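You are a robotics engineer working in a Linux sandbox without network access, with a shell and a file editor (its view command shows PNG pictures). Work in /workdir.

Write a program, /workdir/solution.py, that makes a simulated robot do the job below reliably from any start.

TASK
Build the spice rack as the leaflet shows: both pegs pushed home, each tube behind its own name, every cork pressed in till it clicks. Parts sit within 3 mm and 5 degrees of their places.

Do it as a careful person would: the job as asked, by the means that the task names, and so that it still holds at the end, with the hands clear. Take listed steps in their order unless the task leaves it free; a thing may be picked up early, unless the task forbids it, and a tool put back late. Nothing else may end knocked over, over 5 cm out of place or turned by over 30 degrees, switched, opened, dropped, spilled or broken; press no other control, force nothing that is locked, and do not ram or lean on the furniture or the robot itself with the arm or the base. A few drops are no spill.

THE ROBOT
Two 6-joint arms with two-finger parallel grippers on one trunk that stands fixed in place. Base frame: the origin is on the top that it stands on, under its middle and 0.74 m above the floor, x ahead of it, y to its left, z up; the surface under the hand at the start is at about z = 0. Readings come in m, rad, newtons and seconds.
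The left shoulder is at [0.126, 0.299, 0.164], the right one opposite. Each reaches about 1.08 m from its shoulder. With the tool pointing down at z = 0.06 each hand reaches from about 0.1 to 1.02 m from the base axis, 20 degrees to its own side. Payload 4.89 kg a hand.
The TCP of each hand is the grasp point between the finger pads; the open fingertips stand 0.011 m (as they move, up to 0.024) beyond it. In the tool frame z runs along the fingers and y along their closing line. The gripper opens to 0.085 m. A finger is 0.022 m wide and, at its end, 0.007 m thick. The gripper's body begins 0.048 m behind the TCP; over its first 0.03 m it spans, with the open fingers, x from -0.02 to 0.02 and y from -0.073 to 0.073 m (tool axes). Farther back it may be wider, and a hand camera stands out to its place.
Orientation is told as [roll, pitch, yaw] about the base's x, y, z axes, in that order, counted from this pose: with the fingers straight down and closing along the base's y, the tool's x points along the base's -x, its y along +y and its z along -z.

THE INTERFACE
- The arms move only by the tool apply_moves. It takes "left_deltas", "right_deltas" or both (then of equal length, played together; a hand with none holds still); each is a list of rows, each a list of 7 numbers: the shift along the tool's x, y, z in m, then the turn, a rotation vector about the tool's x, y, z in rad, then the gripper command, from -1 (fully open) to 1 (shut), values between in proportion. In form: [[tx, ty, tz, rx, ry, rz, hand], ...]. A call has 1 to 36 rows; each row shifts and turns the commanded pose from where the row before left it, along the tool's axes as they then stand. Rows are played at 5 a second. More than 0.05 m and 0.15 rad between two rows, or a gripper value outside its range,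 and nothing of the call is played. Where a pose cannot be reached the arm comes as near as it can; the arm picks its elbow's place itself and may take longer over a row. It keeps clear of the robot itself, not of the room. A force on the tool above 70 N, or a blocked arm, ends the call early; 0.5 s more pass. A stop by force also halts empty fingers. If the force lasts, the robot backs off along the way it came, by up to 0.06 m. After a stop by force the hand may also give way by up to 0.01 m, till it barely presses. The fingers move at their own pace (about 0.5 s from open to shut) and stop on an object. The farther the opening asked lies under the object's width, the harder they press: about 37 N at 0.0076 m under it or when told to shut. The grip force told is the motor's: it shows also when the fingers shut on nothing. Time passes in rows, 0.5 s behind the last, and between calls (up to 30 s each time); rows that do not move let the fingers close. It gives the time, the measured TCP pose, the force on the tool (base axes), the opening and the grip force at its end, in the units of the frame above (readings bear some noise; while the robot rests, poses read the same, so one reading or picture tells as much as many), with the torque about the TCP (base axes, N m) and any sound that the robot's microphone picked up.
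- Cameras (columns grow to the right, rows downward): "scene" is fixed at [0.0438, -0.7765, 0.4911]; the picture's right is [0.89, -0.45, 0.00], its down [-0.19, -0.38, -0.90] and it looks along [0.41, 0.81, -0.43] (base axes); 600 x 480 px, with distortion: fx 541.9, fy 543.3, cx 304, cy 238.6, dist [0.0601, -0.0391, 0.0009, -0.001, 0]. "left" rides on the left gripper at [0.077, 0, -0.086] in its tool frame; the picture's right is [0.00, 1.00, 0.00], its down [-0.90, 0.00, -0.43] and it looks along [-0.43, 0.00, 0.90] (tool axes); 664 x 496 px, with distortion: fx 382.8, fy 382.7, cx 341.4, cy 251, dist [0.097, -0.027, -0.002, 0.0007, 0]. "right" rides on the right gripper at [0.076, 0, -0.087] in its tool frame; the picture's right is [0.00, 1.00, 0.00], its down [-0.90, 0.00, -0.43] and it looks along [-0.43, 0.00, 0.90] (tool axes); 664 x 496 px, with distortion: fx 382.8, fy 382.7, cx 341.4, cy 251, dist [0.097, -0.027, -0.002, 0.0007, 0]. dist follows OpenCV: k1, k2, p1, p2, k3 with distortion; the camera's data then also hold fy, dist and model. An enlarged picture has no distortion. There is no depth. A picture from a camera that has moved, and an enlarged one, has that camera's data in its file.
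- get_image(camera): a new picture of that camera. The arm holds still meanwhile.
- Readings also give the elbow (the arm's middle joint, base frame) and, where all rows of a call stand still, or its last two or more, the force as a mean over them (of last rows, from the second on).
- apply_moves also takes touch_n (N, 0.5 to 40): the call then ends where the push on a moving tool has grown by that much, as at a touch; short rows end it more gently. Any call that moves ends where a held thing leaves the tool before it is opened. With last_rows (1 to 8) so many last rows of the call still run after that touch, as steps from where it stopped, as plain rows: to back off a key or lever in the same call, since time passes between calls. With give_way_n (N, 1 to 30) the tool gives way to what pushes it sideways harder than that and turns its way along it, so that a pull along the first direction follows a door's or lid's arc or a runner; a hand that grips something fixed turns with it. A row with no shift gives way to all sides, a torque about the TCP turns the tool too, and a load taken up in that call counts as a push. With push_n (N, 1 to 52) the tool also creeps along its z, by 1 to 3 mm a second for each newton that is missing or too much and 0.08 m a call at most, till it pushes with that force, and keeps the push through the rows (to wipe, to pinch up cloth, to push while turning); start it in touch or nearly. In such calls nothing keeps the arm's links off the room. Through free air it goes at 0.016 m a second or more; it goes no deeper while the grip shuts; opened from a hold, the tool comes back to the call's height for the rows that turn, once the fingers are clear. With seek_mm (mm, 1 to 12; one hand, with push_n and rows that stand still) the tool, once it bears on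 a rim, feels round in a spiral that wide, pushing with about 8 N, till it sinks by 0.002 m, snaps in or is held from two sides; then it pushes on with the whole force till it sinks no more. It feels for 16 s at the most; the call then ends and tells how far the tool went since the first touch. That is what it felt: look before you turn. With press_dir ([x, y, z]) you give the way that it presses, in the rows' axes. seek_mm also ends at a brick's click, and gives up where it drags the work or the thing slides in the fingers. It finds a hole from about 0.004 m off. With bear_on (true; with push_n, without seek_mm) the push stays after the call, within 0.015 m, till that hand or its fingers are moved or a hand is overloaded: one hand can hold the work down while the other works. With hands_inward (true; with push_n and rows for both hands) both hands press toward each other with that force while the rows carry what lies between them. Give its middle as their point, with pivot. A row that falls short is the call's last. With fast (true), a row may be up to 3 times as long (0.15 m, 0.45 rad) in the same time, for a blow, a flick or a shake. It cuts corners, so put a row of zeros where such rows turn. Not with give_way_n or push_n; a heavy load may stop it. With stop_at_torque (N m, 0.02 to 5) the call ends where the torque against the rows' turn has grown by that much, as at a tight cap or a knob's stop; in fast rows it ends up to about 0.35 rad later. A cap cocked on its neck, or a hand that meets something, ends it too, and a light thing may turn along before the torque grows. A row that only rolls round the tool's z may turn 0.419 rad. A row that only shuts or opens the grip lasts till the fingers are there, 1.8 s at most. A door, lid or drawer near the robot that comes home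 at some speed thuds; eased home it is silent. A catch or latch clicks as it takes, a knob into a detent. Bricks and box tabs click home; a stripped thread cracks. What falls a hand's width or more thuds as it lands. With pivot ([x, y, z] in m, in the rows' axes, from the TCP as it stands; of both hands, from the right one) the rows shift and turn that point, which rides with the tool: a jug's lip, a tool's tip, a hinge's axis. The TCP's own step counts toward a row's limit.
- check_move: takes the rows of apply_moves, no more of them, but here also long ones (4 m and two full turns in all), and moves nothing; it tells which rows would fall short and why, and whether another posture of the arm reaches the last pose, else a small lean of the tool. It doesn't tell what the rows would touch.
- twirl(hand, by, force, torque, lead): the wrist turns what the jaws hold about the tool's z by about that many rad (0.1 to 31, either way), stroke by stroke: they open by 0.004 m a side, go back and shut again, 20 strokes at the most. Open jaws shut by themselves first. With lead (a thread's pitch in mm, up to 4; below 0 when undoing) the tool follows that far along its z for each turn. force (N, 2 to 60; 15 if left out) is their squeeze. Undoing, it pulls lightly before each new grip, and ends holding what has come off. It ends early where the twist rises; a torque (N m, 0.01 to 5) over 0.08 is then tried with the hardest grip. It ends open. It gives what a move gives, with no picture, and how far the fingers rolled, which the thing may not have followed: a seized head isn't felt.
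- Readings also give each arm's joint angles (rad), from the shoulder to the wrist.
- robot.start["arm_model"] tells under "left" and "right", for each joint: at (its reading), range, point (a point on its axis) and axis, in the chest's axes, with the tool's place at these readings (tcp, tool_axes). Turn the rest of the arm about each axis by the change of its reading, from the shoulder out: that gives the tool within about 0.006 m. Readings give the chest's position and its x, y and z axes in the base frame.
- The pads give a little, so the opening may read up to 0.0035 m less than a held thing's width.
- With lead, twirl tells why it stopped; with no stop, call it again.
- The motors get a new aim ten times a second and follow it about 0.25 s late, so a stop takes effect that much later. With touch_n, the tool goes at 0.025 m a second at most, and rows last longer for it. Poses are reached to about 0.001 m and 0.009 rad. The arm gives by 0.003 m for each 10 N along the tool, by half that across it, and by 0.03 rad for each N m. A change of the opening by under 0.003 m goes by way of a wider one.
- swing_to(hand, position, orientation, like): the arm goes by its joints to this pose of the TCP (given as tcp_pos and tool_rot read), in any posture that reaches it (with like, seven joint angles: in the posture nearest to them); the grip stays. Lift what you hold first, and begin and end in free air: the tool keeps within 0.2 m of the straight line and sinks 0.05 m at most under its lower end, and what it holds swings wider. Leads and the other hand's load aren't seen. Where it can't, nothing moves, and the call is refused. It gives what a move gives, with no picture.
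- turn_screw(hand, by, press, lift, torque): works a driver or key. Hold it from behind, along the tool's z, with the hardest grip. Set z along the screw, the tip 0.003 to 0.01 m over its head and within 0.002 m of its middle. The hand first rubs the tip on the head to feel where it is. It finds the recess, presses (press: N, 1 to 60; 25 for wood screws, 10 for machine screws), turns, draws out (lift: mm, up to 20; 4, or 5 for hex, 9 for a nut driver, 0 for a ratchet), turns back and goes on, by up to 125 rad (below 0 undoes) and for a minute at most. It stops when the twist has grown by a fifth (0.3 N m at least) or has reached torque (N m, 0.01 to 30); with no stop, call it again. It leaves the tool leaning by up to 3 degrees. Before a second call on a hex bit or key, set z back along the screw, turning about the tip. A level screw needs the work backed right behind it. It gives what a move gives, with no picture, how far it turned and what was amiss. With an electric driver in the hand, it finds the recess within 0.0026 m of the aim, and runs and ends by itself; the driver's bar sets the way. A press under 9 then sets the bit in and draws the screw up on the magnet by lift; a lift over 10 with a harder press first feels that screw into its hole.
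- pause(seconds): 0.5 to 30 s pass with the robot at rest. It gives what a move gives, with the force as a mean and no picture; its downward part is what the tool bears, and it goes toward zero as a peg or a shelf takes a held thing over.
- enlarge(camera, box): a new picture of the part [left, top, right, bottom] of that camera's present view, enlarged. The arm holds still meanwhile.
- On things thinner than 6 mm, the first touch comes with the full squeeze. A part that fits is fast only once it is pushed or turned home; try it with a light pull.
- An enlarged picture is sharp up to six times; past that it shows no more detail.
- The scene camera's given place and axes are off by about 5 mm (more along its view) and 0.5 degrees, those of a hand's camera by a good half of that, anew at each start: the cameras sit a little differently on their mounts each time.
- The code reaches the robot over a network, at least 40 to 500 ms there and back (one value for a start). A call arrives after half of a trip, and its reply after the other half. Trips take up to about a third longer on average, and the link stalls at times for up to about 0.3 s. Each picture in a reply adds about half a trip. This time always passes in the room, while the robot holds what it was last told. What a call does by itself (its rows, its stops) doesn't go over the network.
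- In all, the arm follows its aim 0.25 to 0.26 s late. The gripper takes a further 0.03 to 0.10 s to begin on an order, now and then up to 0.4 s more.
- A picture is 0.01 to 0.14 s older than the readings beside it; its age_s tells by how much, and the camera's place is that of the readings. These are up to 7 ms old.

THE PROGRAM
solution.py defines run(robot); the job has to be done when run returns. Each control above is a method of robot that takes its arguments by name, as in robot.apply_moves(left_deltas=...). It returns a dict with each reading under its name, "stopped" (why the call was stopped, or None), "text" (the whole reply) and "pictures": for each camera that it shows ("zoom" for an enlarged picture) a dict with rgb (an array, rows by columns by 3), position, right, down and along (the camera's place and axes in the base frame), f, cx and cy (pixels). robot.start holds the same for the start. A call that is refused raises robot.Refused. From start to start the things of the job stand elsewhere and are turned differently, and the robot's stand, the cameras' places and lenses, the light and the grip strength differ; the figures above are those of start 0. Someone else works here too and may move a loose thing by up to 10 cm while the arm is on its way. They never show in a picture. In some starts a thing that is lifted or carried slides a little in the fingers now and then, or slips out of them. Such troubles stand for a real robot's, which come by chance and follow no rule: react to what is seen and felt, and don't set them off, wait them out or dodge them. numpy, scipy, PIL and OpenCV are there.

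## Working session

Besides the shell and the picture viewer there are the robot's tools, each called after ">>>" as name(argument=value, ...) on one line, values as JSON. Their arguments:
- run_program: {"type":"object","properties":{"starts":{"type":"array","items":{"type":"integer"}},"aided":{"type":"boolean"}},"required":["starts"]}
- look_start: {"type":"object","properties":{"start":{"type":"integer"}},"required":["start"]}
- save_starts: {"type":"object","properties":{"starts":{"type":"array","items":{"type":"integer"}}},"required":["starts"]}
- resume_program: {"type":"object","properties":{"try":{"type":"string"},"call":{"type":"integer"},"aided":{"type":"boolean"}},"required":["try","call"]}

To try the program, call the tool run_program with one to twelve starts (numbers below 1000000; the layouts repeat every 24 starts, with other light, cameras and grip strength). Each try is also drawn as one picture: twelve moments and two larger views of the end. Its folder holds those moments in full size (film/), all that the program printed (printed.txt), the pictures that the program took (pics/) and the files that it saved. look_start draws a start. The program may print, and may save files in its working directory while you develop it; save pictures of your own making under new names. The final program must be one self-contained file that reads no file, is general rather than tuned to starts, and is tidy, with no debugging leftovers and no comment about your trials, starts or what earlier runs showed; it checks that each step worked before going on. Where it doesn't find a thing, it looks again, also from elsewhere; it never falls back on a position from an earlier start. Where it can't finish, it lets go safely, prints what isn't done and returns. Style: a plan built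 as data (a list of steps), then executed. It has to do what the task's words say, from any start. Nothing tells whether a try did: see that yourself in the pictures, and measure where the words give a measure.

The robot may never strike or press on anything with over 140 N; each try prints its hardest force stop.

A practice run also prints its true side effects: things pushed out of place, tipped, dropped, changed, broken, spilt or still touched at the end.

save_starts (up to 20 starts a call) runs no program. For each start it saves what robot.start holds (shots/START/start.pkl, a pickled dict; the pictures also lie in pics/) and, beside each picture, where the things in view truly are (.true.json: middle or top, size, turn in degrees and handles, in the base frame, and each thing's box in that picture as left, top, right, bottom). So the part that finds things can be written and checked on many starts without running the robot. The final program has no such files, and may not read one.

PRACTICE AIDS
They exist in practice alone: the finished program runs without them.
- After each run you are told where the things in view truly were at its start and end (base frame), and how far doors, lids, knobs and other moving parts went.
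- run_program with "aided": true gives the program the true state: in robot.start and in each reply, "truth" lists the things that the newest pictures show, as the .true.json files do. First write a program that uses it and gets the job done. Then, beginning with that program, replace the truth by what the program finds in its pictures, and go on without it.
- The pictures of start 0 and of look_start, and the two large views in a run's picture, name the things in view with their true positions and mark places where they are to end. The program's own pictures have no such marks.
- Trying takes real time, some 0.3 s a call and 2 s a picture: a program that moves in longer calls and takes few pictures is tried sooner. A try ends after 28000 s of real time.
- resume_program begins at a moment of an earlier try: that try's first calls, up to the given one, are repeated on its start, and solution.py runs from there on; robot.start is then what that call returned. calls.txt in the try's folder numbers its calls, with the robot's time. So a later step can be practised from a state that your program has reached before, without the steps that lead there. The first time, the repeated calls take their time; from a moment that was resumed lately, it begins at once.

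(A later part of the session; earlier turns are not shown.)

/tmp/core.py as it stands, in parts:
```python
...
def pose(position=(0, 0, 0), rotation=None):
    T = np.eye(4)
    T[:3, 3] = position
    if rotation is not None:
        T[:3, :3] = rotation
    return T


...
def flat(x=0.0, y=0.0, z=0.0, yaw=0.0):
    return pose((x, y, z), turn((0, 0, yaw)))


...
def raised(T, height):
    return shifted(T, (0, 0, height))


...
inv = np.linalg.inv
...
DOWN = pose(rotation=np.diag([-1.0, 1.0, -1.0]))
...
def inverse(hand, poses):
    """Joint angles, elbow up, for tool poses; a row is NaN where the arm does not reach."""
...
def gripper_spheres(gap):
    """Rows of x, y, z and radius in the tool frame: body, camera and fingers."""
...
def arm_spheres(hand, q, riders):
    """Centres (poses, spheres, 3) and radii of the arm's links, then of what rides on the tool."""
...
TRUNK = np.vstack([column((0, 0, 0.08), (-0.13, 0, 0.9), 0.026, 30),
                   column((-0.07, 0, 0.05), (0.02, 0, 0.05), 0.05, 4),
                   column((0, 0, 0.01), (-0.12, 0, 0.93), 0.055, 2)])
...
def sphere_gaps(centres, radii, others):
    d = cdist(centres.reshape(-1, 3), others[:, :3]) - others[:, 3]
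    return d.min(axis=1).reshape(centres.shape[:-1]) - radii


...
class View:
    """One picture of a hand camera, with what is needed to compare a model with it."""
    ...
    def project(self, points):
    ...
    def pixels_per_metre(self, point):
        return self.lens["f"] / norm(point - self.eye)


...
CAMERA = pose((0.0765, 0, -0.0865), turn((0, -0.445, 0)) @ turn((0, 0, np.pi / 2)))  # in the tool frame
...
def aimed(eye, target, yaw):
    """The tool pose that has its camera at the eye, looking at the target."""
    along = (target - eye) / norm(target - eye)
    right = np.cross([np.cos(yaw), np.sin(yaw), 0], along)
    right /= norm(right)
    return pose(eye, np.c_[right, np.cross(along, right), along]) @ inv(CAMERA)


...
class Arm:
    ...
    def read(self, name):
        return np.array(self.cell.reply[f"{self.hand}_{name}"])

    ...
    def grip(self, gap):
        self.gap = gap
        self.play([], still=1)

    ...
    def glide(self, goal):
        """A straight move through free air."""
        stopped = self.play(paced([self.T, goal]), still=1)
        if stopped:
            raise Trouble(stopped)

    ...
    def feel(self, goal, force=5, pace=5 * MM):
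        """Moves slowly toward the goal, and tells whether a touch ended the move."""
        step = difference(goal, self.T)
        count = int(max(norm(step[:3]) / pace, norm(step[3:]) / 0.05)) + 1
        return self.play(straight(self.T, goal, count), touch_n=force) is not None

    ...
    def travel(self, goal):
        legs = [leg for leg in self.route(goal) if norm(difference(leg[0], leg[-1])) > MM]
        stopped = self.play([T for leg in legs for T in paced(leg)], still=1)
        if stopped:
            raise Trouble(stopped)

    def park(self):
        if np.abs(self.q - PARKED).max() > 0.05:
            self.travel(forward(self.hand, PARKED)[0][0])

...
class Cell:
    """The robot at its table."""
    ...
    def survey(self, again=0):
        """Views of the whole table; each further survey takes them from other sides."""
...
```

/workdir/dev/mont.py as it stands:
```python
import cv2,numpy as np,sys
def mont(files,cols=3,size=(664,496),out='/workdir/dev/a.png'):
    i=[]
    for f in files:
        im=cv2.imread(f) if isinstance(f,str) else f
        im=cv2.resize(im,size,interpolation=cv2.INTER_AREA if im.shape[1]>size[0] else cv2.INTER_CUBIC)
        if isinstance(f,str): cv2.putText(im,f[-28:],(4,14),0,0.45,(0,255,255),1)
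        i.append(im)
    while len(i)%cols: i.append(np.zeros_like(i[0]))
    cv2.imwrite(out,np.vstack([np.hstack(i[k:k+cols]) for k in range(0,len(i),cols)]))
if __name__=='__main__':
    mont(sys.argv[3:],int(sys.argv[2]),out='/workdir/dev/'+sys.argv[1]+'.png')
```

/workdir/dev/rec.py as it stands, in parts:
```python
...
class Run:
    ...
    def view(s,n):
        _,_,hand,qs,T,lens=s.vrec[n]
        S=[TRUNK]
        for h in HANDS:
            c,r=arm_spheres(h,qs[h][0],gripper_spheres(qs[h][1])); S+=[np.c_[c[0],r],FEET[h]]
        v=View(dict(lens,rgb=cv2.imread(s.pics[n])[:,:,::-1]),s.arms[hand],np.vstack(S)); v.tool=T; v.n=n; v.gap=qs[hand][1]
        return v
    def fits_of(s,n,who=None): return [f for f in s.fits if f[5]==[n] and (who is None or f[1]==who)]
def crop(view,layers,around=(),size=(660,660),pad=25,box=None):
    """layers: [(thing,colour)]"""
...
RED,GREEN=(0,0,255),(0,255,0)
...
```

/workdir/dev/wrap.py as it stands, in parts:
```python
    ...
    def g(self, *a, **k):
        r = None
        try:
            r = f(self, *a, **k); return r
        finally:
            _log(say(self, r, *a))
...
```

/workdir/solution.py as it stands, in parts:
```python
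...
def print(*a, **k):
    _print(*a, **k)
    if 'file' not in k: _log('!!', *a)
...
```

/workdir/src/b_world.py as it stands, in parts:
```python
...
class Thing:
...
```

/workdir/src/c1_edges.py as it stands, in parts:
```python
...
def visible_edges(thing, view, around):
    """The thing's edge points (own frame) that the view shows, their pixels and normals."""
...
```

```bash
cd /workdir; cat dev/rec.py dev/tiles.py; grep -E "^==|HOLD|short|^!!|rail on|heard|out |pushed|^pick" runs/018_start0/log.txt | cut -c1-170
```

```text
"""offline access to a run's recorded views and fits"""
import glob,pickle,sys,os,json
os.chdir('/workdir'); sys.path.insert(0,'/workdir/dev')
for f in sorted(glob.glob('/workdir/src/[a-f]*.py')): exec(compile(open(f).read(),f,'exec'))
from mont import mont
np.set_printoptions(precision=2,suppress=True,linewidth=170)
class A_:
    def __init__(s,h): s.hand=h; s.mount=np.zeros(6)
class Run:
    def __init__(s,name):
        s.dir=sorted(glob.glob(f'/workdir/runs/{name}*'))[0]
        s.rec=pickle.load(open(s.dir+'/rec.pkl','rb'))
        s.pics=[f for f in sorted(glob.glob(s.dir+'/pics/*.png'),key=lambda f:int(os.path.basename(f).split('_')[0])) if not os.path.basename(f).startswith('000')]
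        s.vrec={r[1]:r for r in s.rec if r[0]=='view'}
        s.fits=[r for r in s.rec if r[0]=='fit']; s.states=[r for r in s.rec if r[0]=='state']
        s.arms={h:A_(h) for h in HANDS}
        if s.states:
            for h in HANDS: s.arms[h].mount=s.states[-1][4][h]
        s.pics=s.pics[len(s.pics)-len(s.vrec):]
    def view(s,n):
        _,_,hand,qs,T,lens=s.vrec[n]
        S=[TRUNK]
        for h in HANDS:
            c,r=arm_spheres(h,qs[h][0],gripper_spheres(qs[h][1])); S+=[np.c_[c[0],r],FEET[h]]
        v=View(dict(lens,rgb=cv2.imread(s.pics[n])[:,:,::-1]),s.arms[hand],np.vstack(S)); v.tool=T; v.n=n; v.gap=qs[hand][1]
        return v
    def fits_of(s,n,who=None): return [f for f in s.fits if f[5]==[n] and (who is None or f[1]==who)]
def crop(view,layers,around=(),size=(660,660),pad=25,box=None):
    """layers: [(thing,colour)]"""
    uvs=[visible_edges(t,view,list(around))[1] for t,_ in layers]
    a=np.vstack(uvs+[view.project(layers[0][0].middle)[None]]); lo,hi=np.clip(a.min(0)-pad,0,view.size),np.clip(a.max(0)+pad,0,view.size)
    if box: lo,hi=np.array(box[:2]),np.array(box[2:])
    k=min(np.array(size)/(hi-lo)); c=(lo+hi)/2; t=np.array(size)/2-k*c
    im=cv2.warpAffine(view.rgb[:,:,::-1].astype(np.uint8),np.array([[k,0,t[0]],[0,k,t[1]]]),size,flags=cv2.INTER_CUBIC)
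    for uv,(_,col) in zip(uvs,layers):
        for u in uv*k+t: cv2.circle(im,(int(u[0]*16),int(u[1]*16)),22,col,-1,cv2.LINE_AA,4)
    cv2.putText(im,f'v{view.n}',(4,16),0,0.6,(0,255,255),1)
    return im
RED,GREEN=(0,0,255),(0,255,0)
def show(run,items,cols=3,size=(660,660)):
    ims=[]
    for n,who in items:
        v=run.view(n)
        fs=run.fits_of(n,who); groups={}
        for f in fs: groups.setdefault((f[1],f[2]),[]).append(f)
        for g in groups.values():
            f=list(max(g,key=lambda f:f[9])); f[3]=g[0][3]
            ims.append(crop(v,[(Thing(f[2],f[3]),RED),(Thing(f[2],f[4]),GREEN)],[Thing(k,T) for k,T in f[8]],size))
    mont(ims,min(cols,len(ims)),size)
if __name__=='__main__':
    show(Run(sys.argv[1]),[(int(a.split(':')[0]),(a.split(':')+[None])[1]) for a in sys.argv[2:]])
import sys; sys.path.insert(0,'/workdir/dev')
from rec import *
def tile(run,n,who,size=(660,660)):
    v=run.view(n); g=run.fits_of(n,who); f=max(g,key=lambda f:f[9])
    return crop(v,[(Thing(f[2],g[0][3]),RED),(Thing(f[2],f[4]),GREEN)],[Thing(k,T) for k,T in f[8]],size)
if __name__=='__main__':
    ims=[]
    for a in sys.argv[1:]:
        r,n,who=a.split(':'); ims.append(tile(Run(r),int(n),who))
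    mont(ims,min(3,len(ims)),(660,660))
== upright 1 call 37 t=88
pick upright  at [ 317.9 -203.4   56.9] left cost 0.1 lean 0 call 37
   HOLD upright v17 [ 0.2  0.6  0.   0.   0.  -0. ]
   short 0.1
   fit stands_out upright v[18] s=0.79 d=[ 0.7 -0.3 -1.8 -2.3 -4.4  0. ]
   fit stands_out upright v[18] s=0.78 d=[ 0.7 -0.3  5.2 -2.4 -4.6  0. ]
   out 1.7
== upright 2 call 55 t=143
pick upright  at [ 305.2 -389.5   56.9] right cost 0.7 lean 0 call 55
   HOLD upright v20 [ 0.2 -0.3  0.  -0.  -0.   0. ]
   short 0.7
   fit stands_out upright v[21] s=0.79 d=[ 0.3  0.2 -1.1  0.9 -4.6 -0. ]
   fit stands_out upright v[21] s=0.79 d=[ 0.3  0.2  5.9  0.9 -4.2 -0. ]
   out 1.1
== rail call 74 t=186
pick rail  at [380.3  86.5   7. ] right cost 0.4 lean 0 call 74
   HOLD rail v23 [ 0.4 -0.2 -0.   0.  -0.   0. ]
   short 0.3
   fit stands_out rail v[24] s=0.87 d=[ 0.1 -0.  -0.1  4.4 -0.  -0. ]
   fit stands_out rail v[24] s=0.87 d=[ 0.1 -0.1  6.9  1.7 -0.4 -0. ]
   fit stands_out rail v[24] s=0.39 d=[ -0.2   0.9   6.7   5.  -41.4  -0.5]
   fit stands_out rail v[24] s=0.27 d=[ -0.6   0.3   8.1  14.9 -44.4  -0.6]
   out 0.1
== peg 1 call 92 t=222
pick peg  at [473.4 213.1   8. ] right cost 0.6 lean 0 call 92
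   HOLD peg v26 [-0.7  0.9  0.   0.  -0.  -0. ]
   rail on plinth 0.52 0.80 [ 0.1 -0.4]
   short 14.0
   fit stands_out peg v[27] s=0.28 d=[-5.1 -0.1 -0.   0.1  0.6  0. ]
   fit stands_out peg v[27] s=0.44 d=[-3.1  0.  -0.  -5.8 -1.2 -0. ]
   fit stands_out peg v[27] s=0.71 d=[-1.2  0.   0.1 -7.4 14.7 -0. ]
   fit stands_out peg v[27] s=0.55 d=[ 4.4  0.   0.1 -2.1  6.9 -0. ]
   out 15.2
   pushed True
   fit stands_out peg v[28] s=0.62 d=[-0.9 -0.3  0.1  5.4  8.9 -0. ]
   fit stands_out peg v[28] s=0.34 d=[ 3.  -0.2 -0.1  2.1 -6.3 -0. ]
   fit stands_out peg v[28] s=0.18 d=[ 1.3 -0.4 -0.   7.7  0.3 -0.1]
   fit stands_out peg v[28] s=0.17 d=[-2.9 -0.4  0.  -1.  -0.2  0. ]
   out 0.9
== peg 2 call 116 t=270
pick peg  at [453.8 -58.1   8. ] right cost 0.6 lean 0 call 116
   HOLD peg v30 [-0.4  0.6 -0.   0.  -0.  -0. ]
   rail on plinth 0.57 0.82 [-0.5 -0.4]
   short 13.2
   fit stands_out peg v[31] s=0.33 d=[ -4.9   0.1   0.  -11.4  -0.7   0. ]
   fit stands_out peg v[31] s=0.72 d=[ -6.1   0.1  -0.  -16.9  -3.8  -0. ]
   fit stands_out peg v[31] s=0.69 d=[  0.1  -0.    0.1 -10.3  13.1  -0. ]
   fit stands_out peg v[31] s=0.35 d=[ -0.7   0.1   0.  -14.7   0.6  -0. ]
   out 13.1
   pushed True
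   fit stands_out peg v[32] s=0.65 d=[-0.5  0.1  0.1  0.   9.5 -0. ]
   fit stands_out peg v[32] s=0.36 d=[ 3.2  0.2 -0.1 -3.8 -6.8  0. ]
   fit stands_out peg v[32] s=0.24 d=[ 2.3  0.1 -0.  -1.1  1.1  0. ]
   fit stands_out peg v[32] s=0.22 d=[-2.8  0.2  0.   1.6  1.1 -0. ]
   out 0.5
== tube 1 call 140 t=316
pick tube tube 1 at [375.2 415.3  73. ] left cost 0.8 lean 0 call 140
   HOLD tube v34 [-0.4  0.9  0.   0.  -0.  -0. ]
   rail on plinth 0.63 0.84 [0.4 0.9]
   short -0.3
   fit stands_out tube v[35] s=0.73 d=[  0.8   0.2  -1.5   1.5 -10.2  -0. ]
   fit stands_out tube v[35] s=0.73 d=[  0.7   0.1   4.7   3.6 -18.4  -0.1]
   out 2.3
== tube 2 call 159 t=364
pick tube tube 2 at [430.3 447.7  73. ] left cost 0.3 lean 0 call 159
   HOLD tube v37 [ -0.7  -0.7  -0.5  -0.  -16.1  -0. ]
   rail on plinth 0.67 0.78 [0.5 0.5]
   short 0.7
   fit stands_out tube v[38] s=0.74 d=[ 0.6 -0.1 -1.   0.7 -2.4  0. ]
   fit stands_out tube v[38] s=0.75 d=[  0.2   0.    5.2  -3.2 -15.   -0.1]
   out 1.8
== tube 3 call 177 t=406
pick tube tube 3 at [369.8 469.1  73. ] left cost 0.3 lean 0 call 177
   HOLD tube v40 [-0.8  1.3 -0.  -0.   0.   0. ]
   rail on plinth 0.69 0.84 [0.4 0.8]
   short 6.4
!! tube 3: stopped 6 mm short of its seat
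   HOLD tube v41 [ 0.7 -0.6  0.  -0.   0.  -0. ]
   rail on plinth 0.68 0.87 [0.6 0.6]
   short 0.2
   fit stands_out tube v[42] s=0.71 d=[  0.6   0.4  -3.3   5.3 -16.1   0. ]
   fit stands_out tube v[42] s=0.71 d=[  0.6   0.4   3.6   5.5 -16.7   0. ]
   out 3.4
   pushed True
   fit stands_out tube v[43] s=0.76 d=[  0.4   0.6  -3.2   3.6 -11.6   0.1]
   fit stands_out tube v[43] s=0.76 d=[  0.5   0.6   3.1   4.  -14.7   0.1]
   out 3.9
   pushed True
   fit stands_out tube v[44] s=0.76 d=[  0.4   0.5  -3.1   4.4 -10.5   0.1]
   fit stands_out tube v[44] s=0.76 d=[  0.5   0.6   3.2   4.3 -13.7   0. ]
   out 3.1
   pushed True
!! tube 3: it does not go home
   fit stands_out tube v[45] s=0.77 d=[  0.6   0.6  -3.9   2.7 -10.9   0.1]
   fit stands_out tube v[45] s=0.78 d=[  0.6   0.7   2.5   2.5 -14.4   0.1]
   out 4.5
   pushed True
   fit stands_out tube v[46] s=0.76 d=[  0.5   0.6  -3.5   3.4 -11.4   0.1]
   fit stands_out tube v[46] s=0.77 d=[  0.6   0.6   2.7   2.7 -15.5   0.1]
   out 4.3
   pushed True
   fit stands_out tube v[47] s=0.76 d=[  0.5   0.7  -3.5   2.4 -11.5   0. ]
   fit stands_out tube v[47] s=0.76 d=[  0.4   0.7   3.2   1.3 -14.4   0. ]
   out 3.5
   pushed True
!! tube 3: it does not go home
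   fit stands_out tube v[48] s=0.77 d=[  0.8   0.6  -4.5   3.7 -12.3   0.1]
   fit stands_out tube v[48] s=0.77 d=[  0.7   0.7   1.9   3.5 -16.2   0.1]
   out 4.5
   pushed True
   fit stands_out tube v[49] s=0.75 d=[  0.6   0.6  -3.4   3.1 -12.4   0.1]
   fit stands_out tube v[49] s=0.75 d=[  0.5   0.6   3.    3.  -15.9   0.1]
   out 4.0
   pushed True
   fit stands_out tube v[50] s=0.76 d=[  0.5   0.6  -3.4   4.7 -10.9  -0. ]
   fit stands_out tube v[50] s=0.76 d=[  0.5   0.7   3.1   2.6 -14.4  -0.1]
   out 3.4
   pushed True
!! tube 3: it does not go home
   fit stands_out tube v[51] s=0.76 d=[  0.5   0.5  -3.8   4.6 -10.7   0.1]
   fit stands_out tube v[51] s=0.76 d=[  0.5   0.5   2.6   4.5 -14.3   0.1]
   out 4.4
   pushed True
   fit stands_out tube v[52] s=0.76 d=[  0.5   0.6  -3.8   4.2 -11.6   0. ]
   fit stands_out tube v[52] s=0.76 d=[  0.5   0.6   2.6   3.4 -15.    0. ]
   out 4.4
   pushed True
   fit stands_out tube v[53] s=0.76 d=[  0.6   0.5  -3.8   5.1 -10.7   0.1]
   fit stands_out tube v[53] s=0.77 d=[  0.6   0.6   2.4   3.2 -14.9   0. ]
   out 4.6
   pushed True
!! tube 3: it does not go home
   fit stands_out tube v[54] s=0.77 d=[  0.3   0.6  -2.7   3.8 -10.    0. ]
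   fit stands_out tube v[54] s=0.77 d=[  0.4   0.6   3.2   4.1 -14.4   0.1]
   out 2.7
   pushed True
   fit stands_out tube v[55] s=0.76 d=[  0.6   0.6  -3.7   3.2 -11.9   0.1]
   fit stands_out tube v[55] s=0.76 d=[  0.5   0.7   3.    2.5 -14.6   0.1]
   out 3.7
   pushed True
   fit stands_out tube v[56] s=0.77 d=[ 0.3  0.7 -2.3 -1.2 -7.   0. ]
   fit stands_out tube v[56] s=0.76 d=[  0.4   0.7   3.5   1.7 -13.    0.1]
   out 2.3
== tube 4 call 293 t=643
pick tube tube 4 at [424.8 501.6  73. ] left cost 0.3 lean 0 call 293
   HOLD tube v58 [-0.  -0.6 -0.  -0.   0.  -0. ]
   rail on plinth 0.70 0.80 [-0.   0.4]
   short 0.0
   fit stands_out tube v[59] s=0.74 d=[ 1.  -0.1 -1.3 -0.7 -7.3  0. ]
   fit stands_out tube v[59] s=0.75 d=[  0.7   0.    5.3  -2.5 -15.7  -0. ]
   out 1.7
== tube 5 call 311 t=685
pick tube tube 5 at [364.  523.1  73. ] left cost 0.3 lean 0 call 311
   HOLD tube v61 [-0.5 -0.5 -0.   0.   0.   0. ]
   rail on plinth 0.71 0.77 [0.1 0.4]
   short 0.4
   fit stands_out tube v[62] s=0.67 d=[ 0.2 -0.1 -1.7 -0.1 -3.6  0. ]
   fit stands_out tube v[62] s=0.66 d=[  0.6  -0.    2.6  -4.1 -16.    0.1]
   out 1.7
== tube 6 call 329 t=727
pick tube tube 6 at [380.3 361.6  73. ] left cost 0.3 lean 0 call 329
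   HOLD tube v64 [-0.7 -0.4 -0.  -0.  -0.   0. ]
   rail on plinth 0.76 0.82 [0.1 0.5]
   short 3.2
   fit stands_out tube v[65] s=0.74 d=[-0.   0.2 -0.1 10.2  4.1  0. ]
   fit stands_out tube v[65] s=0.74 d=[-0.1  0.2  6.7  9.6  1.  -0. ]
   out 0.1
   pushed True
   fit stands_out tube v[66] s=0.73 d=[-0.1  0.3  0.  10.3  4.7 -0.1]
   fit stands_out tube v[66] s=0.75 d=[  0.1   0.4   4.3   2.5 -13.4   0. ]
   out 2.7
   pushed True
   fit stands_out tube v[67] s=0.74 d=[-0.1  0.2  0.3 12.2  6.5 -0.1]
   fit stands_out tube v[67] s=0.76 d=[  0.2   0.4   4.3   2.8 -13.   -0. ]
   out 2.7
   pushed True
!! tube 6: it does not go home
   fit stands_out tube v[68] s=0.75 d=[ 0.2  0.2 -0.4 10.8  3.4 -0. ]
   fit stands_out tube v[68] s=0.76 d=[  0.3   0.4   4.3   3.5 -12.   -0. ]
   out 2.7
   pushed True
   fit stands_out tube v[69] s=0.76 d=[ 0.1  0.3 -0.  10.4  4.7  0.1]
   fit stands_out tube v[69] s=0.76 d=[ 0.1  0.3  6.4 10.2  0.9  0. ]
   out 0.6
== tube 7 call 372 t=814
pick tube tube 7 at [435.6 394.   73. ] left cost 0.2 lean 0 call 372
   HOLD tube v71 [-0.6 -0.   0.  -0.  -0.  -0. ]
   rail on plinth 0.76 0.80 [-0.4  0.2]
   short -0.1
   fit stands_out tube v[72] s=0.75 d=[ 0.8  0.  -1.   2.3 -6.5  0. ]
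   fit stands_out tube v[72] s=0.75 d=[ 0.8  0.   5.9  1.8 -9.1  0. ]
   out 1.1
== cork 1 call 390 t=853
pick cork  at [437.3 110.4  12.2] left cost 0.2 lean 0 call 390
   HOLD cork v74 [  -1.6    0.1    0.6    0.  -159.6    0. ]
   rail on plinth 0.71 0.74 [-0.2 -0.2]
   short 0.8
   fit stands_out cork v[75] s=0.69 d=[  0.1  -0.3   1.   -3.5 -17.5  -0.6]
   fit stands_out cork v[75] s=0.66 d=[ -0.2  -0.3   4.9  -1.2 -14.7  -0.2]
   out -0.9
   call 411 t=895 left push_home F=[0.5 0.1 3.9] gap=0.0002 heard: snap
   pushed True
   fit stands_out cork v[76] s=0.59 d=[ 0.  -0.7  0.1 -4.9 -7.9  0. ]
   fit stands_out cork v[76] s=0.58 d=[ 0.6 -0.7  5.5 -2.6  1.9 -0. ]
   out -0.1
== cork 2 call 414 t=898
pick cork  at [ 531.6 -232.4   12.2] left cost 0.3 lean 0 call 414
   HOLD cork v78 [  -1.9   -0.3    1.6    0.  -172.7    0. ]
   rail on plinth 0.81 0.72 [ 0.  -0.5]
   short -0.4
   fit stands_out cork v[79] s=0.66 d=[  0.   -0.8   1.3  -7.2 -15.1  -1.3]
   fit stands_out cork v[79] s=0.63 d=[  0.1  -0.7   4.5  -4.1 -14.5  -0.7]
   out -1.3
   call 435 t=942 left push_home F=[-0.2 -0.3  5.9] gap=0.0 heard: snap
   pushed True
   fit stands_out cork v[80] s=0.59 d=[-0.1 -1.   1.5 -2.3 -4.  -0. ]
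   fit stands_out cork v[80] s=0.58 d=[ 0.5 -1.   6.3 -1.1  4.4 -0. ]
   out -1.5
== cork 3 call 438 t=945
pick cork  at [ 310.1 -273.1   12.2] left cost 0.2 lean 0 call 438
   HOLD cork v82 [  -2.4   -0.5    3.     0.  -142.3   -0. ]
   rail on plinth 0.82 0.79 [-0.5 -0.7]
   short -1.4
   fit stands_out cork v[83] s=0.61 d=[  0.2  -1.1  -1.8  -9.2 -13.4  -1.2]
   fit stands_out cork v[83] s=0.60 d=[ -0.5  -1.1   4.5 -10.6 -12.6  -1.5]
   out 1.8
   call 459 t=988 left push_home F=[0.4 0.2 3.3] gap=0.0001 heard: snap
   pushed True
   fit stands_out cork v[84] s=0.59 d=[-0.3 -1.1 -0.  -7.9 -4.3  0. ]
   fit stands_out cork v[84] s=0.57 d=[ 0.2 -1.1  5.4 -1.9 -4.1  0. ]
   out 0.0
== cork 4 call 462 t=991
pick cork  at [ 254.5 -310.1   12.2] left cost 0.2 lean 0 call 462
   HOLD cork v86 [  -1.6   -0.5    2.2   -0.  -157.1    0. ]
   rail on plinth 0.84 0.77 [-0.5 -0.3]
   short -0.8
   fit stands_out cork v[87] s=0.65 d=[ -0.2  -0.4  -1.6  -6.3 -14.6  -0.9]
   fit stands_out cork v[87] s=0.65 d=[ -1.2  -0.5   5.1  -7.4 -13.2  -1.1]
   out 1.5
   pushed True
   fit stands_out cork v[88] s=0.62 d=[-1.2 -0.3 -0.7 -7.4  2.8  0. ]
   fit stands_out cork v[88] s=0.62 d=[-1.2 -0.3  6.1 -7.3  2.4  0. ]
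   out 0.9
== cork 5 call 486 t=1037
pick cork  at [108.6 -93.6  12.2] left cost 0.4 lean 0 call 486
   HOLD cork v90 [  -1.3   -0.4    1.2   -0.  -183.5    0. ]
   rail on plinth 0.86 0.76 [-0.5 -0.3]
   short 0.2
   fit stands_out cork v[91] s=0.69 d=[  1.3  -0.3  -1.3  -5.3 -18.7  -0.9]
   fit stands_out cork v[91] s=0.68 d=[  0.2  -0.3   5.2  -4.1 -12.2  -0.7]
   out 1.5
   pushed True
   fit stands_out cork v[92] s=0.63 d=[-0.  -0.9  0.2 -5.1 -5.1  0. ]
   fit stands_out cork v[92] s=0.63 d=[ 0.2 -0.9  6.8 -4.  -0.2  0. ]
   out -0.2
== cork 6 call 510 t=1082
pick cork  at [ 112.  -294.6   12.2] left cost 1.5 lean 8 call 510
   HOLD cork v94 [  -4.    -0.7    3.9   -0.  -100.    -0. ]
   rail on plinth 0.74 0.70 [-1.1 -0.1]
   short 6.8
   fit stands_out cork v[95] s=0.57 d=[-0.5 -1.  -6.5 -8.  -3.4  0.3]
   fit stands_out cork v[95] s=0.57 d=[-0.1 -1.   0.2 -6.3 -6.5  0.2]
   out 6.8
   call 531 t=1124 left push_home F=[-0.6 -0.4  5.7] gap=0.0 heard: snap
   pushed True
   fit stands_out cork v[96] s=0.58 d=[-0.5 -1.1  3.6  6.2  9.9  0. ]
   fit stands_out cork v[96] s=0.46 d=[-0.1 -0.8  7.1 -6.6  1.7  0. ]
   out -3.6
== cork 7 call 534 t=1127
pick cork  at [104.4   3.9  12.2] left cost 1.7 lean 0 call 534
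   HOLD cork v98 [ -0.6  -0.7   2.6   0.  -62.9   0. ]
   rail on plinth 0.69 0.70 [-0.5  0.8]
   short -1.3
   fit stands_out cork v[99] s=0.58 d=[-0.7  0.1 -0.4 -4.6  0.8 -0.3]
   fit stands_out cork v[99] s=0.58 d=[-1.4  0.   7.2 -7.5  9.3 -0.4]
   out -0.2
   call 555 t=1170 left push_home F=[1.2 0.9 5.1] gap=0.0001 heard: snap
   pushed True
   fit stands_out cork v[100] s=0.58 d=[-0.4  0.1 -0.  -3.3 -0.6 -0. ]
   fit stands_out cork v[100] s=0.58 d=[-0.1  0.1  5.6 -0.6  1.6 -0. ]
   out 0.0
!! The rack is built.
```

```bash
cd /workdir; cat > /tmp/v1.py <<'E'
import sys; sys.path.insert(0,'/workdir/dev')
from rec import *
r=Run('018_start0')
ims=[]
for n in (74,78,40):
    v=r.view(n); g=r.fits_of(n,'measure_hold'); f=g[0]
    t=Thing(f[2],f[3]); uv=visible_edges(t,v,[])[1]; lo,hi=uv.min(0)-30,uv.max(0)+30
    ims.append(crop(v,[(t,RED)],[],box=[*lo,*hi]))
for n in (73,75,42):
    v=r.view(n); g=r.fits_of(n); f=g[-2] if n!=73 else g[0]
    t=Thing(f[2],f[3] if n!=73 else f[4]); uv=visible_edges(t,v,[])[1]; lo,hi=uv.min(0)-30,uv.max(0)+30
    ims.append(crop(v,[(t,RED)],[Thing(k,T) for k,T in f[8]],box=[*lo,*hi]))
mont(ims,3,(660,660))
E
python3 /tmp/v1.py
```

```text
(no output)
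```

View /workdir/dev/a.png

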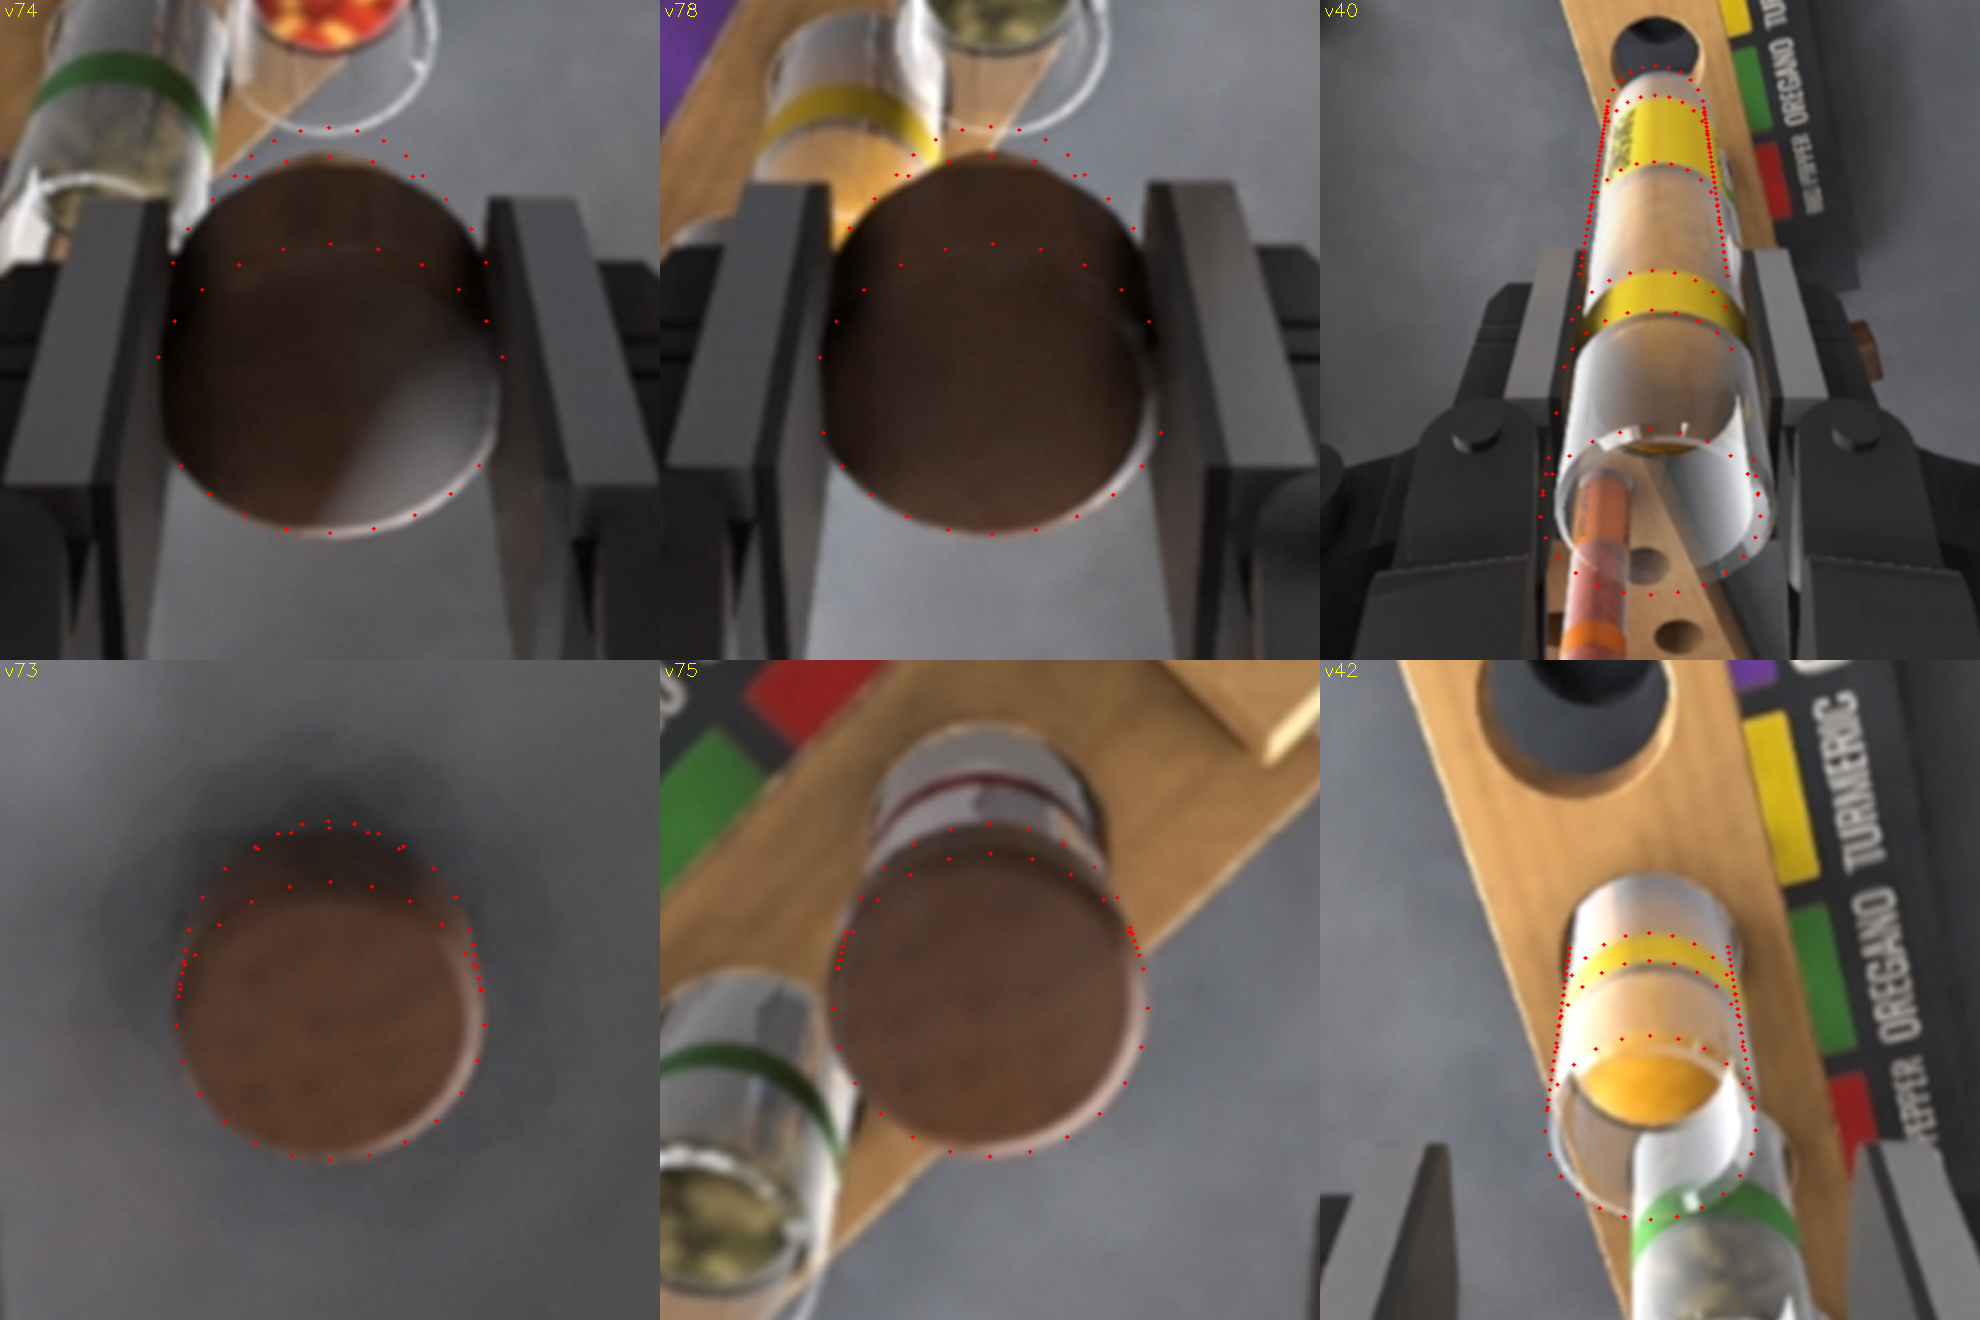

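```bash
cd /workdir; cat src/*.py > /tmp/core.py; cat > /tmp/exp.py <<'E'

import pickle
def run(robot):
    cell = Cell(robot); R, L = cell.arms
    for a in cell.arms: a.glide(raised(a.T, 0.42 - a.T[2, 3]))
    L.park()
    def take(arm, x, y, z, yaw, gap):
        arm.gap = gap
        T = flat(x, y, z, yaw) @ DOWN
        arm.travel(raised(T, 0.2)); arm.glide(raised(T, 0.04)); arm.feel(T); arm.grip(0); arm.glide(raised(T, 0.2))
        print('gap', arm.read('finger_gap'))
    def shoot(tag, eye_arm, pt, half):
        pic = robot.get_image(camera=eye_arm.hand)['pictures'][eye_arm.hand]
        v = View(pic, eye_arm, TRUNK); uv = v.project(np.array(pt)); r = half * v.pixels_per_metre(np.array(pt))
        z = robot.enlarge(camera=eye_arm.hand, box=[int(uv[0] - r), int(uv[1] - r), int(uv[0] + r), int(uv[1] + r)])['pictures']['zoom']
        pickle.dump((pic, z, [a.T for a in cell.arms]), open(tag + '.pkl', 'wb'))
    # cork in the right hand, seen by the left camera from the side
    take(R, 0.2545, -0.3101, 0.0105 + 0.022, np.pi / 2, 0.045)
    R.travel(flat(0.45, -0.1, 0.3, np.pi / 2) @ DOWN)
    pt = np.array([0.45, -0.1, 0.3 - 0.02])
    L.travel(aimed(pt + [0, 0.22, 0.0], pt, -np.pi / 2 ) if False else side_pose(pt))
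    shoot('cork', L, pt, 0.03)
    L.park()
    R.travel(flat(0.25, -0.42, 0.2, np.pi / 2) @ DOWN); R.grip(0.05)
    R.park()
    take(L, 0.3752, 0.4153, 0.008 + 0.087 + 0.0225 + 0.02, np.pi / 2, 0.04)
    L.travel(flat(0.45, 0.1, 0.36, -np.pi / 2) @ DOWN)
    pt = np.array([0.45, 0.1, 0.36 - 0.06])
    R.travel(side_pose(pt, -1))
    shoot('tube', R, pt, 0.08); shoot('tubebot', R, pt - [0, 0, 0.06], 0.025); shoot('tubetop', R, pt + [0, 0, 0.06], 0.025)
    R.park()
    L.travel(flat(0.2, 0.25, 0.25, 0) @ DOWN); L.grip(0.05)
    print(robot.pause(seconds=3)['text'][-200:])
    L.park()
    views = cell.survey()
    pickle.dump([(v.arm.hand, v.lens, v.robot_depth) for v in views], open('views.pkl', 'wb'))

def side_pose(pt, s=1):
    eye = pt + [0, s * 0.22, 0]
    along = np.array([0, -s, 0.]); down = np.array([0, 0, -1.]); right = np.cross(down, along)
    return pose(eye, np.c_[right, down, along]) @ inv(CAMERA)
E
cat /tmp/core.py /tmp/exp.py > solution.py
python3 - <<'E'
exec(open('/workdir/solution.py').read())
np.set_printoptions(precision=3,suppress=True)
for h,T in (('left',side_pose(np.array([0.45,-0.1,0.28]))),('right',side_pose(np.array([0.45,0.1,0.3]),-1))):
    print(T,inverse(h,T))
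E
```

```text
[[-0.    -1.    -0.     0.45 ]
 [ 0.43   0.    -0.903  0.009]
 [ 0.903 -0.     0.43   0.248]
 [ 0.     0.     0.     1.   ]] [[ 0.145  0.822  1.79   5.458  0.467 -1.899]]
[[ 0.     1.     0.     0.45 ]
 [-0.43  -0.     0.903 -0.009]
 [ 0.903 -0.     0.43   0.268]
 [ 0.     0.     0.     1.   ]] [[ 0.145  0.781  1.794  5.422  0.467 -1.899]]
```

```bash
cd /workdir; python3 - <<'E'
import re
s=open('/tmp/exp.py').read()
s=s.replace("R.travel(flat(0.45, -0.1, 0.3, np.pi / 2) @ DOWN)\n    pt = np.array([0.45, -0.1, 0.3 - 0.02])\n    L.travel(aimed(pt + [0, 0.22, 0.0], pt, -np.pi / 2 ) if False else side_pose(pt))","H, C, pt = pair(-1, 0.02); R.travel(H); L.travel(C)")
s=s.replace("L.travel(flat(0.45, 0.1, 0.36, -np.pi / 2) @ DOWN)\n    pt = np.array([0.45, 0.1, 0.36 - 0.06])\n    R.travel(side_pose(pt, -1))","H, C, pt = pair(1, 0.06); L.travel(H); R.travel(C)")
s=s.replace("pt - [0, 0, 0.06]","pt + 0.06 * H[:3, 2]").replace("pt + [0, 0, 0.06]","pt - 0.06 * H[:3, 2]")
s=s[:s.index('def side_pose')]+'''def pair(s, off):
    pt = np.array([0.5, 0.06 * s, 0.3]); a = np.radians(25)
    along = np.array([0.6 * np.cos(a), 0.8 * s * np.cos(a), -np.sin(a)])
    C = aimed(pt - 0.25 * along, pt, np.arctan2(along[1], along[0]))
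    z = (C @ CAMERA)[:3, 1]; x = along
    H = pose(pt - off * z, np.c_[x, np.cross(z, x), z])
    return H, C, pt
'''
open('/tmp/exp.py','w').write(s)
E
cat /tmp/core.py /tmp/exp.py > solution.py
python3 - <<'E'
exec(open('/workdir/solution.py').read())
np.set_printoptions(precision=3,suppress=True)
for s,(a,b) in ((-1,('right','left')),(1,('left','right'))):
    H,C,pt=pair(s,0.02); print(inverse(a,H),inverse(b,C),C[:3,3])
    sa=arm_spheres(a,inverse(a,H),gripper_spheres(0.02)); sb=arm_spheres(b,inverse(b,C),gripper_spheres(0.085))
    print(sphere_gaps(sa[0],sa[1],np.c_[sb[0][0],sb[1]]).min())
E
```

```text
[[ 0.645  1.152  1.194 -0.795  2.007 -1.572]] [[ 0.407 -0.252  1.975  2.344  1.249 -0.416]] [0.432 0.03  0.388]
0.07510907315006388
[[ 0.645  1.152  1.194 -0.795  2.007 -1.572]] [[ 0.407 -0.252  1.975  2.344  1.249 -0.416]] [ 0.432 -0.03   0.388]
0.07510907315006374
```

>>> run_program(starts=[0])

```text
start 0: the program crashed; ended at 17 s after 6 calls; force stops 0; side effects: none; picture: runs/019_start0/film.png
truly, at the start (base frame, m): slate plinth middle [0.29, 0.102, 0.012], turned -89.0 degrees; oak upright middle [0.318, -0.203, 0.051], turned 105.0 degrees; walnut peg middle [0.472, 0.208, 0.008], turned 157.0 degrees; oak upright middle [0.305, -0.389, 0.051], turned -29.0 degrees; walnut peg middle [0.459, -0.06, 0.008], turned -107.0 degrees; oak rail middle [0.38, 0.086, 0.007], turned -91.0 degrees; red pepper tube middle [0.376, 0.415, 0.073], turned -84.0 degrees; oregano tube middle [0.431, 0.447, 0.073], turned -84.0 degrees; turmeric tube middle [0.371, 0.469, 0.073], turned -84.0 degrees; cajun tube middle [0.426, 0.501, 0.073], turned -84.0 degrees; garlic tube middle [0.365, 0.522, 0.073], turned -84.0 degrees;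 cayenne tube middle [0.381, 0.361, 0.073], turned -84.0 degrees; curry tube middle [0.436, 0.394, 0.073], turned -84.0 degrees; cork stopper middle [0.438, 0.11, 0.013], turned 73.0 degrees; cork stopper middle [0.531, -0.232, 0.013], turned 41.0 degrees; cork stopper middle [0.31, -0.273, 0.013], turned -142.0 degrees
truly, at the end (base frame, m): slate plinth middle [0.29, 0.102, 0.012], turned -89.0 degrees; oak upright middle [0.318, -0.203, 0.051], turned 105.0 degrees; walnut peg middle [0.472, 0.208, 0.008], turned 157.0 degrees; oak upright middle [0.305, -0.389, 0.051], turned -29.0 degrees; walnut peg middle [0.459, -0.06, 0.008], turned -107.0 degrees; oak rail middle [0.38, 0.086, 0.007], turned -91.0 degrees; red pepper tube middle [0.376, 0.415, 0.073], turned -84.0 degrees; oregano tube middle [0.431, 0.447, 0.073], turned -84.0 degrees; turmeric tube middle [0.371, 0.469, 0.073], turned -84.0 degrees; cajun tube middle [0.426, 0.501, 0.073], turned -84.0 degrees; garlic tube middle [0.365, 0.522, 0.073], turned -84.0 degrees; cayenne tube middle [0.381, 0.361, 0.073], turned -84.0 degrees; curry tube middle [0.436, 0.394, 0.073], turned -84.0 degrees; cork stopper middle [0.531, -0.232, 0.013], turned 41.0 degrees; cork stopper middle [0.31, -0.273, 0.013], turned -142.0 degrees; cork stopper middle [0.111, -0.295, 0.013], turned -1.0 degrees
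Traceback (most recent call last):
  File "solution.py", line 1513, in run
    take(R, 0.2545, -0.3101, 0.0105 + 0.022, np.pi / 2, 0.045)
    ~~~~^^^^^^^^^^^^^^^^^^^^^^^^^^^^^^^^^^^^^^^^^^^^^^^^^^^^^^
  File "solution.py", line 1505, in take
    arm.travel(raised(T, 0.2)); arm.glide(raised(T, 0.04)); arm.feel(T); arm.grip(0); arm.glide(raised(T, 0.2))
                                                            ~~~~~~~~^^^
  File "solution.py", line 896, in feel
    return self.play(straight(self.T, goal, count), touch_n=force) is not None
           ~~~~~~~~~^^^^^^^^^^^^^^^^^^^^^^^^^^^^^^^^^^^^^^^^^^^^^^
  File "solution.py", line 863, in play
    raise Trouble(f"the {self.hand} arm fell short of a pose")
<run_path>.Trouble: the right arm fell short of a pose
```

```bash
cd /workdir; python3 - <<'E'
s=open('/tmp/exp.py').read()
s=s.replace("    L.park()\n    def take","    R.park()\n    def take")
s=s.replace("take(R, 0.2545, -0.3101, 0.0105 + 0.022, np.pi / 2, 0.045)","take(L, 0.438, 0.110, 0.0105 + 0.022, 0, 0.045)")
s=s.replace("H, C, pt = pair(-1, 0.02); R.travel(H); L.travel(C)","H, C, pt = pair(1, 0.02); L.travel(H); R.travel(C)")
s=s.replace("shoot('cork', L, pt, 0.03)\n    L.park()\n    R.travel(flat(0.25, -0.42, 0.2, np.pi / 2) @ DOWN); R.grip(0.05)\n    R.park()","shoot('cork', R, pt, 0.03)\n    R.park()\n    L.travel(flat(0.55, 0.05, 0.25, 0) @ DOWN); L.grip(0.05)")
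s=s.replace("0.008 + 0.087 + 0.0225 + 0.02, np.pi / 2, 0.04","0.008 + 0.087 + 0.0225 + 0.02, 0.1, 0.04")
s=s.replace("flat(0.2, 0.25, 0.25, 0)","flat(0.55, 0.3, 0.3, 0)")
open('/tmp/exp.py','w').write(s)
E
cat /tmp/core.py /tmp/exp.py > solution.py; sed -n '/^def run/,$p' /tmp/exp.py
```

```text
def run(robot):
    cell = Cell(robot); R, L = cell.arms
    for a in cell.arms: a.glide(raised(a.T, 0.42 - a.T[2, 3]))
    R.park()
    def take(arm, x, y, z, yaw, gap):
        arm.gap = gap
        T = flat(x, y, z, yaw) @ DOWN
        arm.travel(raised(T, 0.2)); arm.glide(raised(T, 0.04)); arm.feel(T); arm.grip(0); arm.glide(raised(T, 0.2))
        print('gap', arm.read('finger_gap'))
    def shoot(tag, eye_arm, pt, half):
        pic = robot.get_image(camera=eye_arm.hand)['pictures'][eye_arm.hand]
        v = View(pic, eye_arm, TRUNK); uv = v.project(np.array(pt)); r = half * v.pixels_per_metre(np.array(pt))
        z = robot.enlarge(camera=eye_arm.hand, box=[int(uv[0] - r), int(uv[1] - r), int(uv[0] + r), int(uv[1] + r)])['pictures']['zoom']
        pickle.dump((pic, z, [a.T for a in cell.arms]), open(tag + '.pkl', 'wb'))
    # cork in the right hand, seen by the left camera from the side
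    take(L, 0.438, 0.110, 0.0105 + 0.022, 0, 0.045)
    H, C, pt = pair(1, 0.02); L.travel(H); R.travel(C)
    shoot('cork', R, pt, 0.03)
    R.park()
    L.travel(flat(0.55, 0.05, 0.25, 0) @ DOWN); L.grip(0.05)
    take(L, 0.3752, 0.4153, 0.008 + 0.087 + 0.0225 + 0.02, 0.1, 0.04)
    H, C, pt = pair(1, 0.06); L.travel(H); R.travel(C)
    shoot('tube', R, pt, 0.08); shoot('tubebot', R, pt + 0.06 * H[:3, 2], 0.025); shoot('tubetop', R, pt - 0.06 * H[:3, 2], 0.025)
    R.park()
    L.travel(flat(0.55, 0.3, 0.3, 0) @ DOWN); L.grip(0.05)
    print(robot.pause(seconds=3)['text'][-200:])
    L.park()
    views = cell.survey()
    pickle.dump([(v.arm.hand, v.lens, v.robot_depth) for v in views], open('views.pkl', 'wb'))

def pair(s, off):
    pt = np.array([0.5, 0.06 * s, 0.3]); a = np.radians(25)
    along = np.array([0.6 * np.cos(a), 0.8 * s * np.cos(a), -np.sin(a)])
    C = aimed(pt - 0.25 * along, pt, np.arctan2(along[1], along[0]))
    z = (C @ CAMERA)[:3, 1]; x = along
    H = pose(pt - off * z, np.c_[x, np.cross(z, x), z])
    return H, C, pt
```

>>> run_program(starts=[0])

```text
start 0: the program crashed; ended at 29 s after 10 calls; force stops 0; side effects: rack cork0 is still touched; picture: runs/020_start0/film.png
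truly, at the start (base frame, m): slate plinth middle [0.29, 0.102, 0.012], turned -89.0 degrees; oak upright middle [0.318, -0.203, 0.051], turned 105.0 degrees; walnut peg middle [0.472, 0.208, 0.008], turned 157.0 degrees; oak upright middle [0.305, -0.389, 0.051], turned -29.0 degrees; walnut peg middle [0.459, -0.06, 0.008], turned -107.0 degrees; oak rail middle [0.38, 0.086, 0.007], turned -91.0 degrees; red pepper tube middle [0.376, 0.415, 0.073], turned -84.0 degrees; oregano tube middle [0.431, 0.447, 0.073], turned -84.0 degrees; turmeric tube middle [0.371, 0.469, 0.073], turned -84.0 degrees; cajun tube middle [0.426, 0.501, 0.073], turned -84.0 degrees; garlic tube middle [0.365, 0.522, 0.073], turned -84.0 degrees; cayenne tube middle [0.381, 0.361, 0.073], turned -84.0 degrees; curry tube middle [0.436, 0.394, 0.073], turned -84.0 degrees; cork stopper middle [0.438, 0.11, 0.013], turned 73.0 degrees; cork stopper middle [0.531, -0.232, 0.013], turned 41.0 degrees; cork stopper middle [0.31, -0.273, 0.013], turned -142.0 degrees
truly, at the end (base frame, m): slate plinth middle [0.29, 0.102, 0.012], turned -89.0 degrees; oak upright middle [0.318, -0.203, 0.051], turned 105.0 degrees; walnut peg middle [0.472, 0.208, 0.008], turned 157.0 degrees; oak upright middle [0.305, -0.389, 0.051], turned -29.0 degrees; walnut peg middle [0.459, -0.06, 0.008], turned -107.0 degrees; oak rail middle [0.38, 0.086, 0.007], turned -91.0 degrees; red pepper tube middle [0.376, 0.415, 0.073], turned -84.0 degrees; oregano tube middle [0.431, 0.447, 0.073], turned -84.0 degrees; turmeric tube middle [0.371, 0.469, 0.073], turned -84.0 degrees; cajun tube middle [0.426, 0.501, 0.073], turned -84.0 degrees; garlic tube middle [0.365, 0.522, 0.073], turned -84.0 degrees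; cayenne tube middle [0.381, 0.361, 0.073], turned -84.0 degrees; curry tube middle [0.436, 0.394, 0.073], turned -84.0 degrees; cork stopper middle [0.365, 0.161, 0.338], turned 130.0 degrees; cork stopper middle [0.531, -0.232, 0.013], turned 41.0 degrees; cork stopper middle [0.31, -0.273, 0.013], turned -142.0 degrees
gap 0.0259
Traceback (most recent call last):
  File "solution.py", line 1514, in run
    H, C, pt = pair(1, 0.02); L.travel(H); R.travel(C)
                              ~~~~~~~~^^^
  File "solution.py", line 937, in travel
    stopped = self.play([T for leg in legs for T in paced(leg)], still=1)
  File "solution.py", line 863, in play
    raise Trouble(f"the {self.hand} arm fell short of a pose")
<run_path>.Trouble: the left arm fell short of a pose
```

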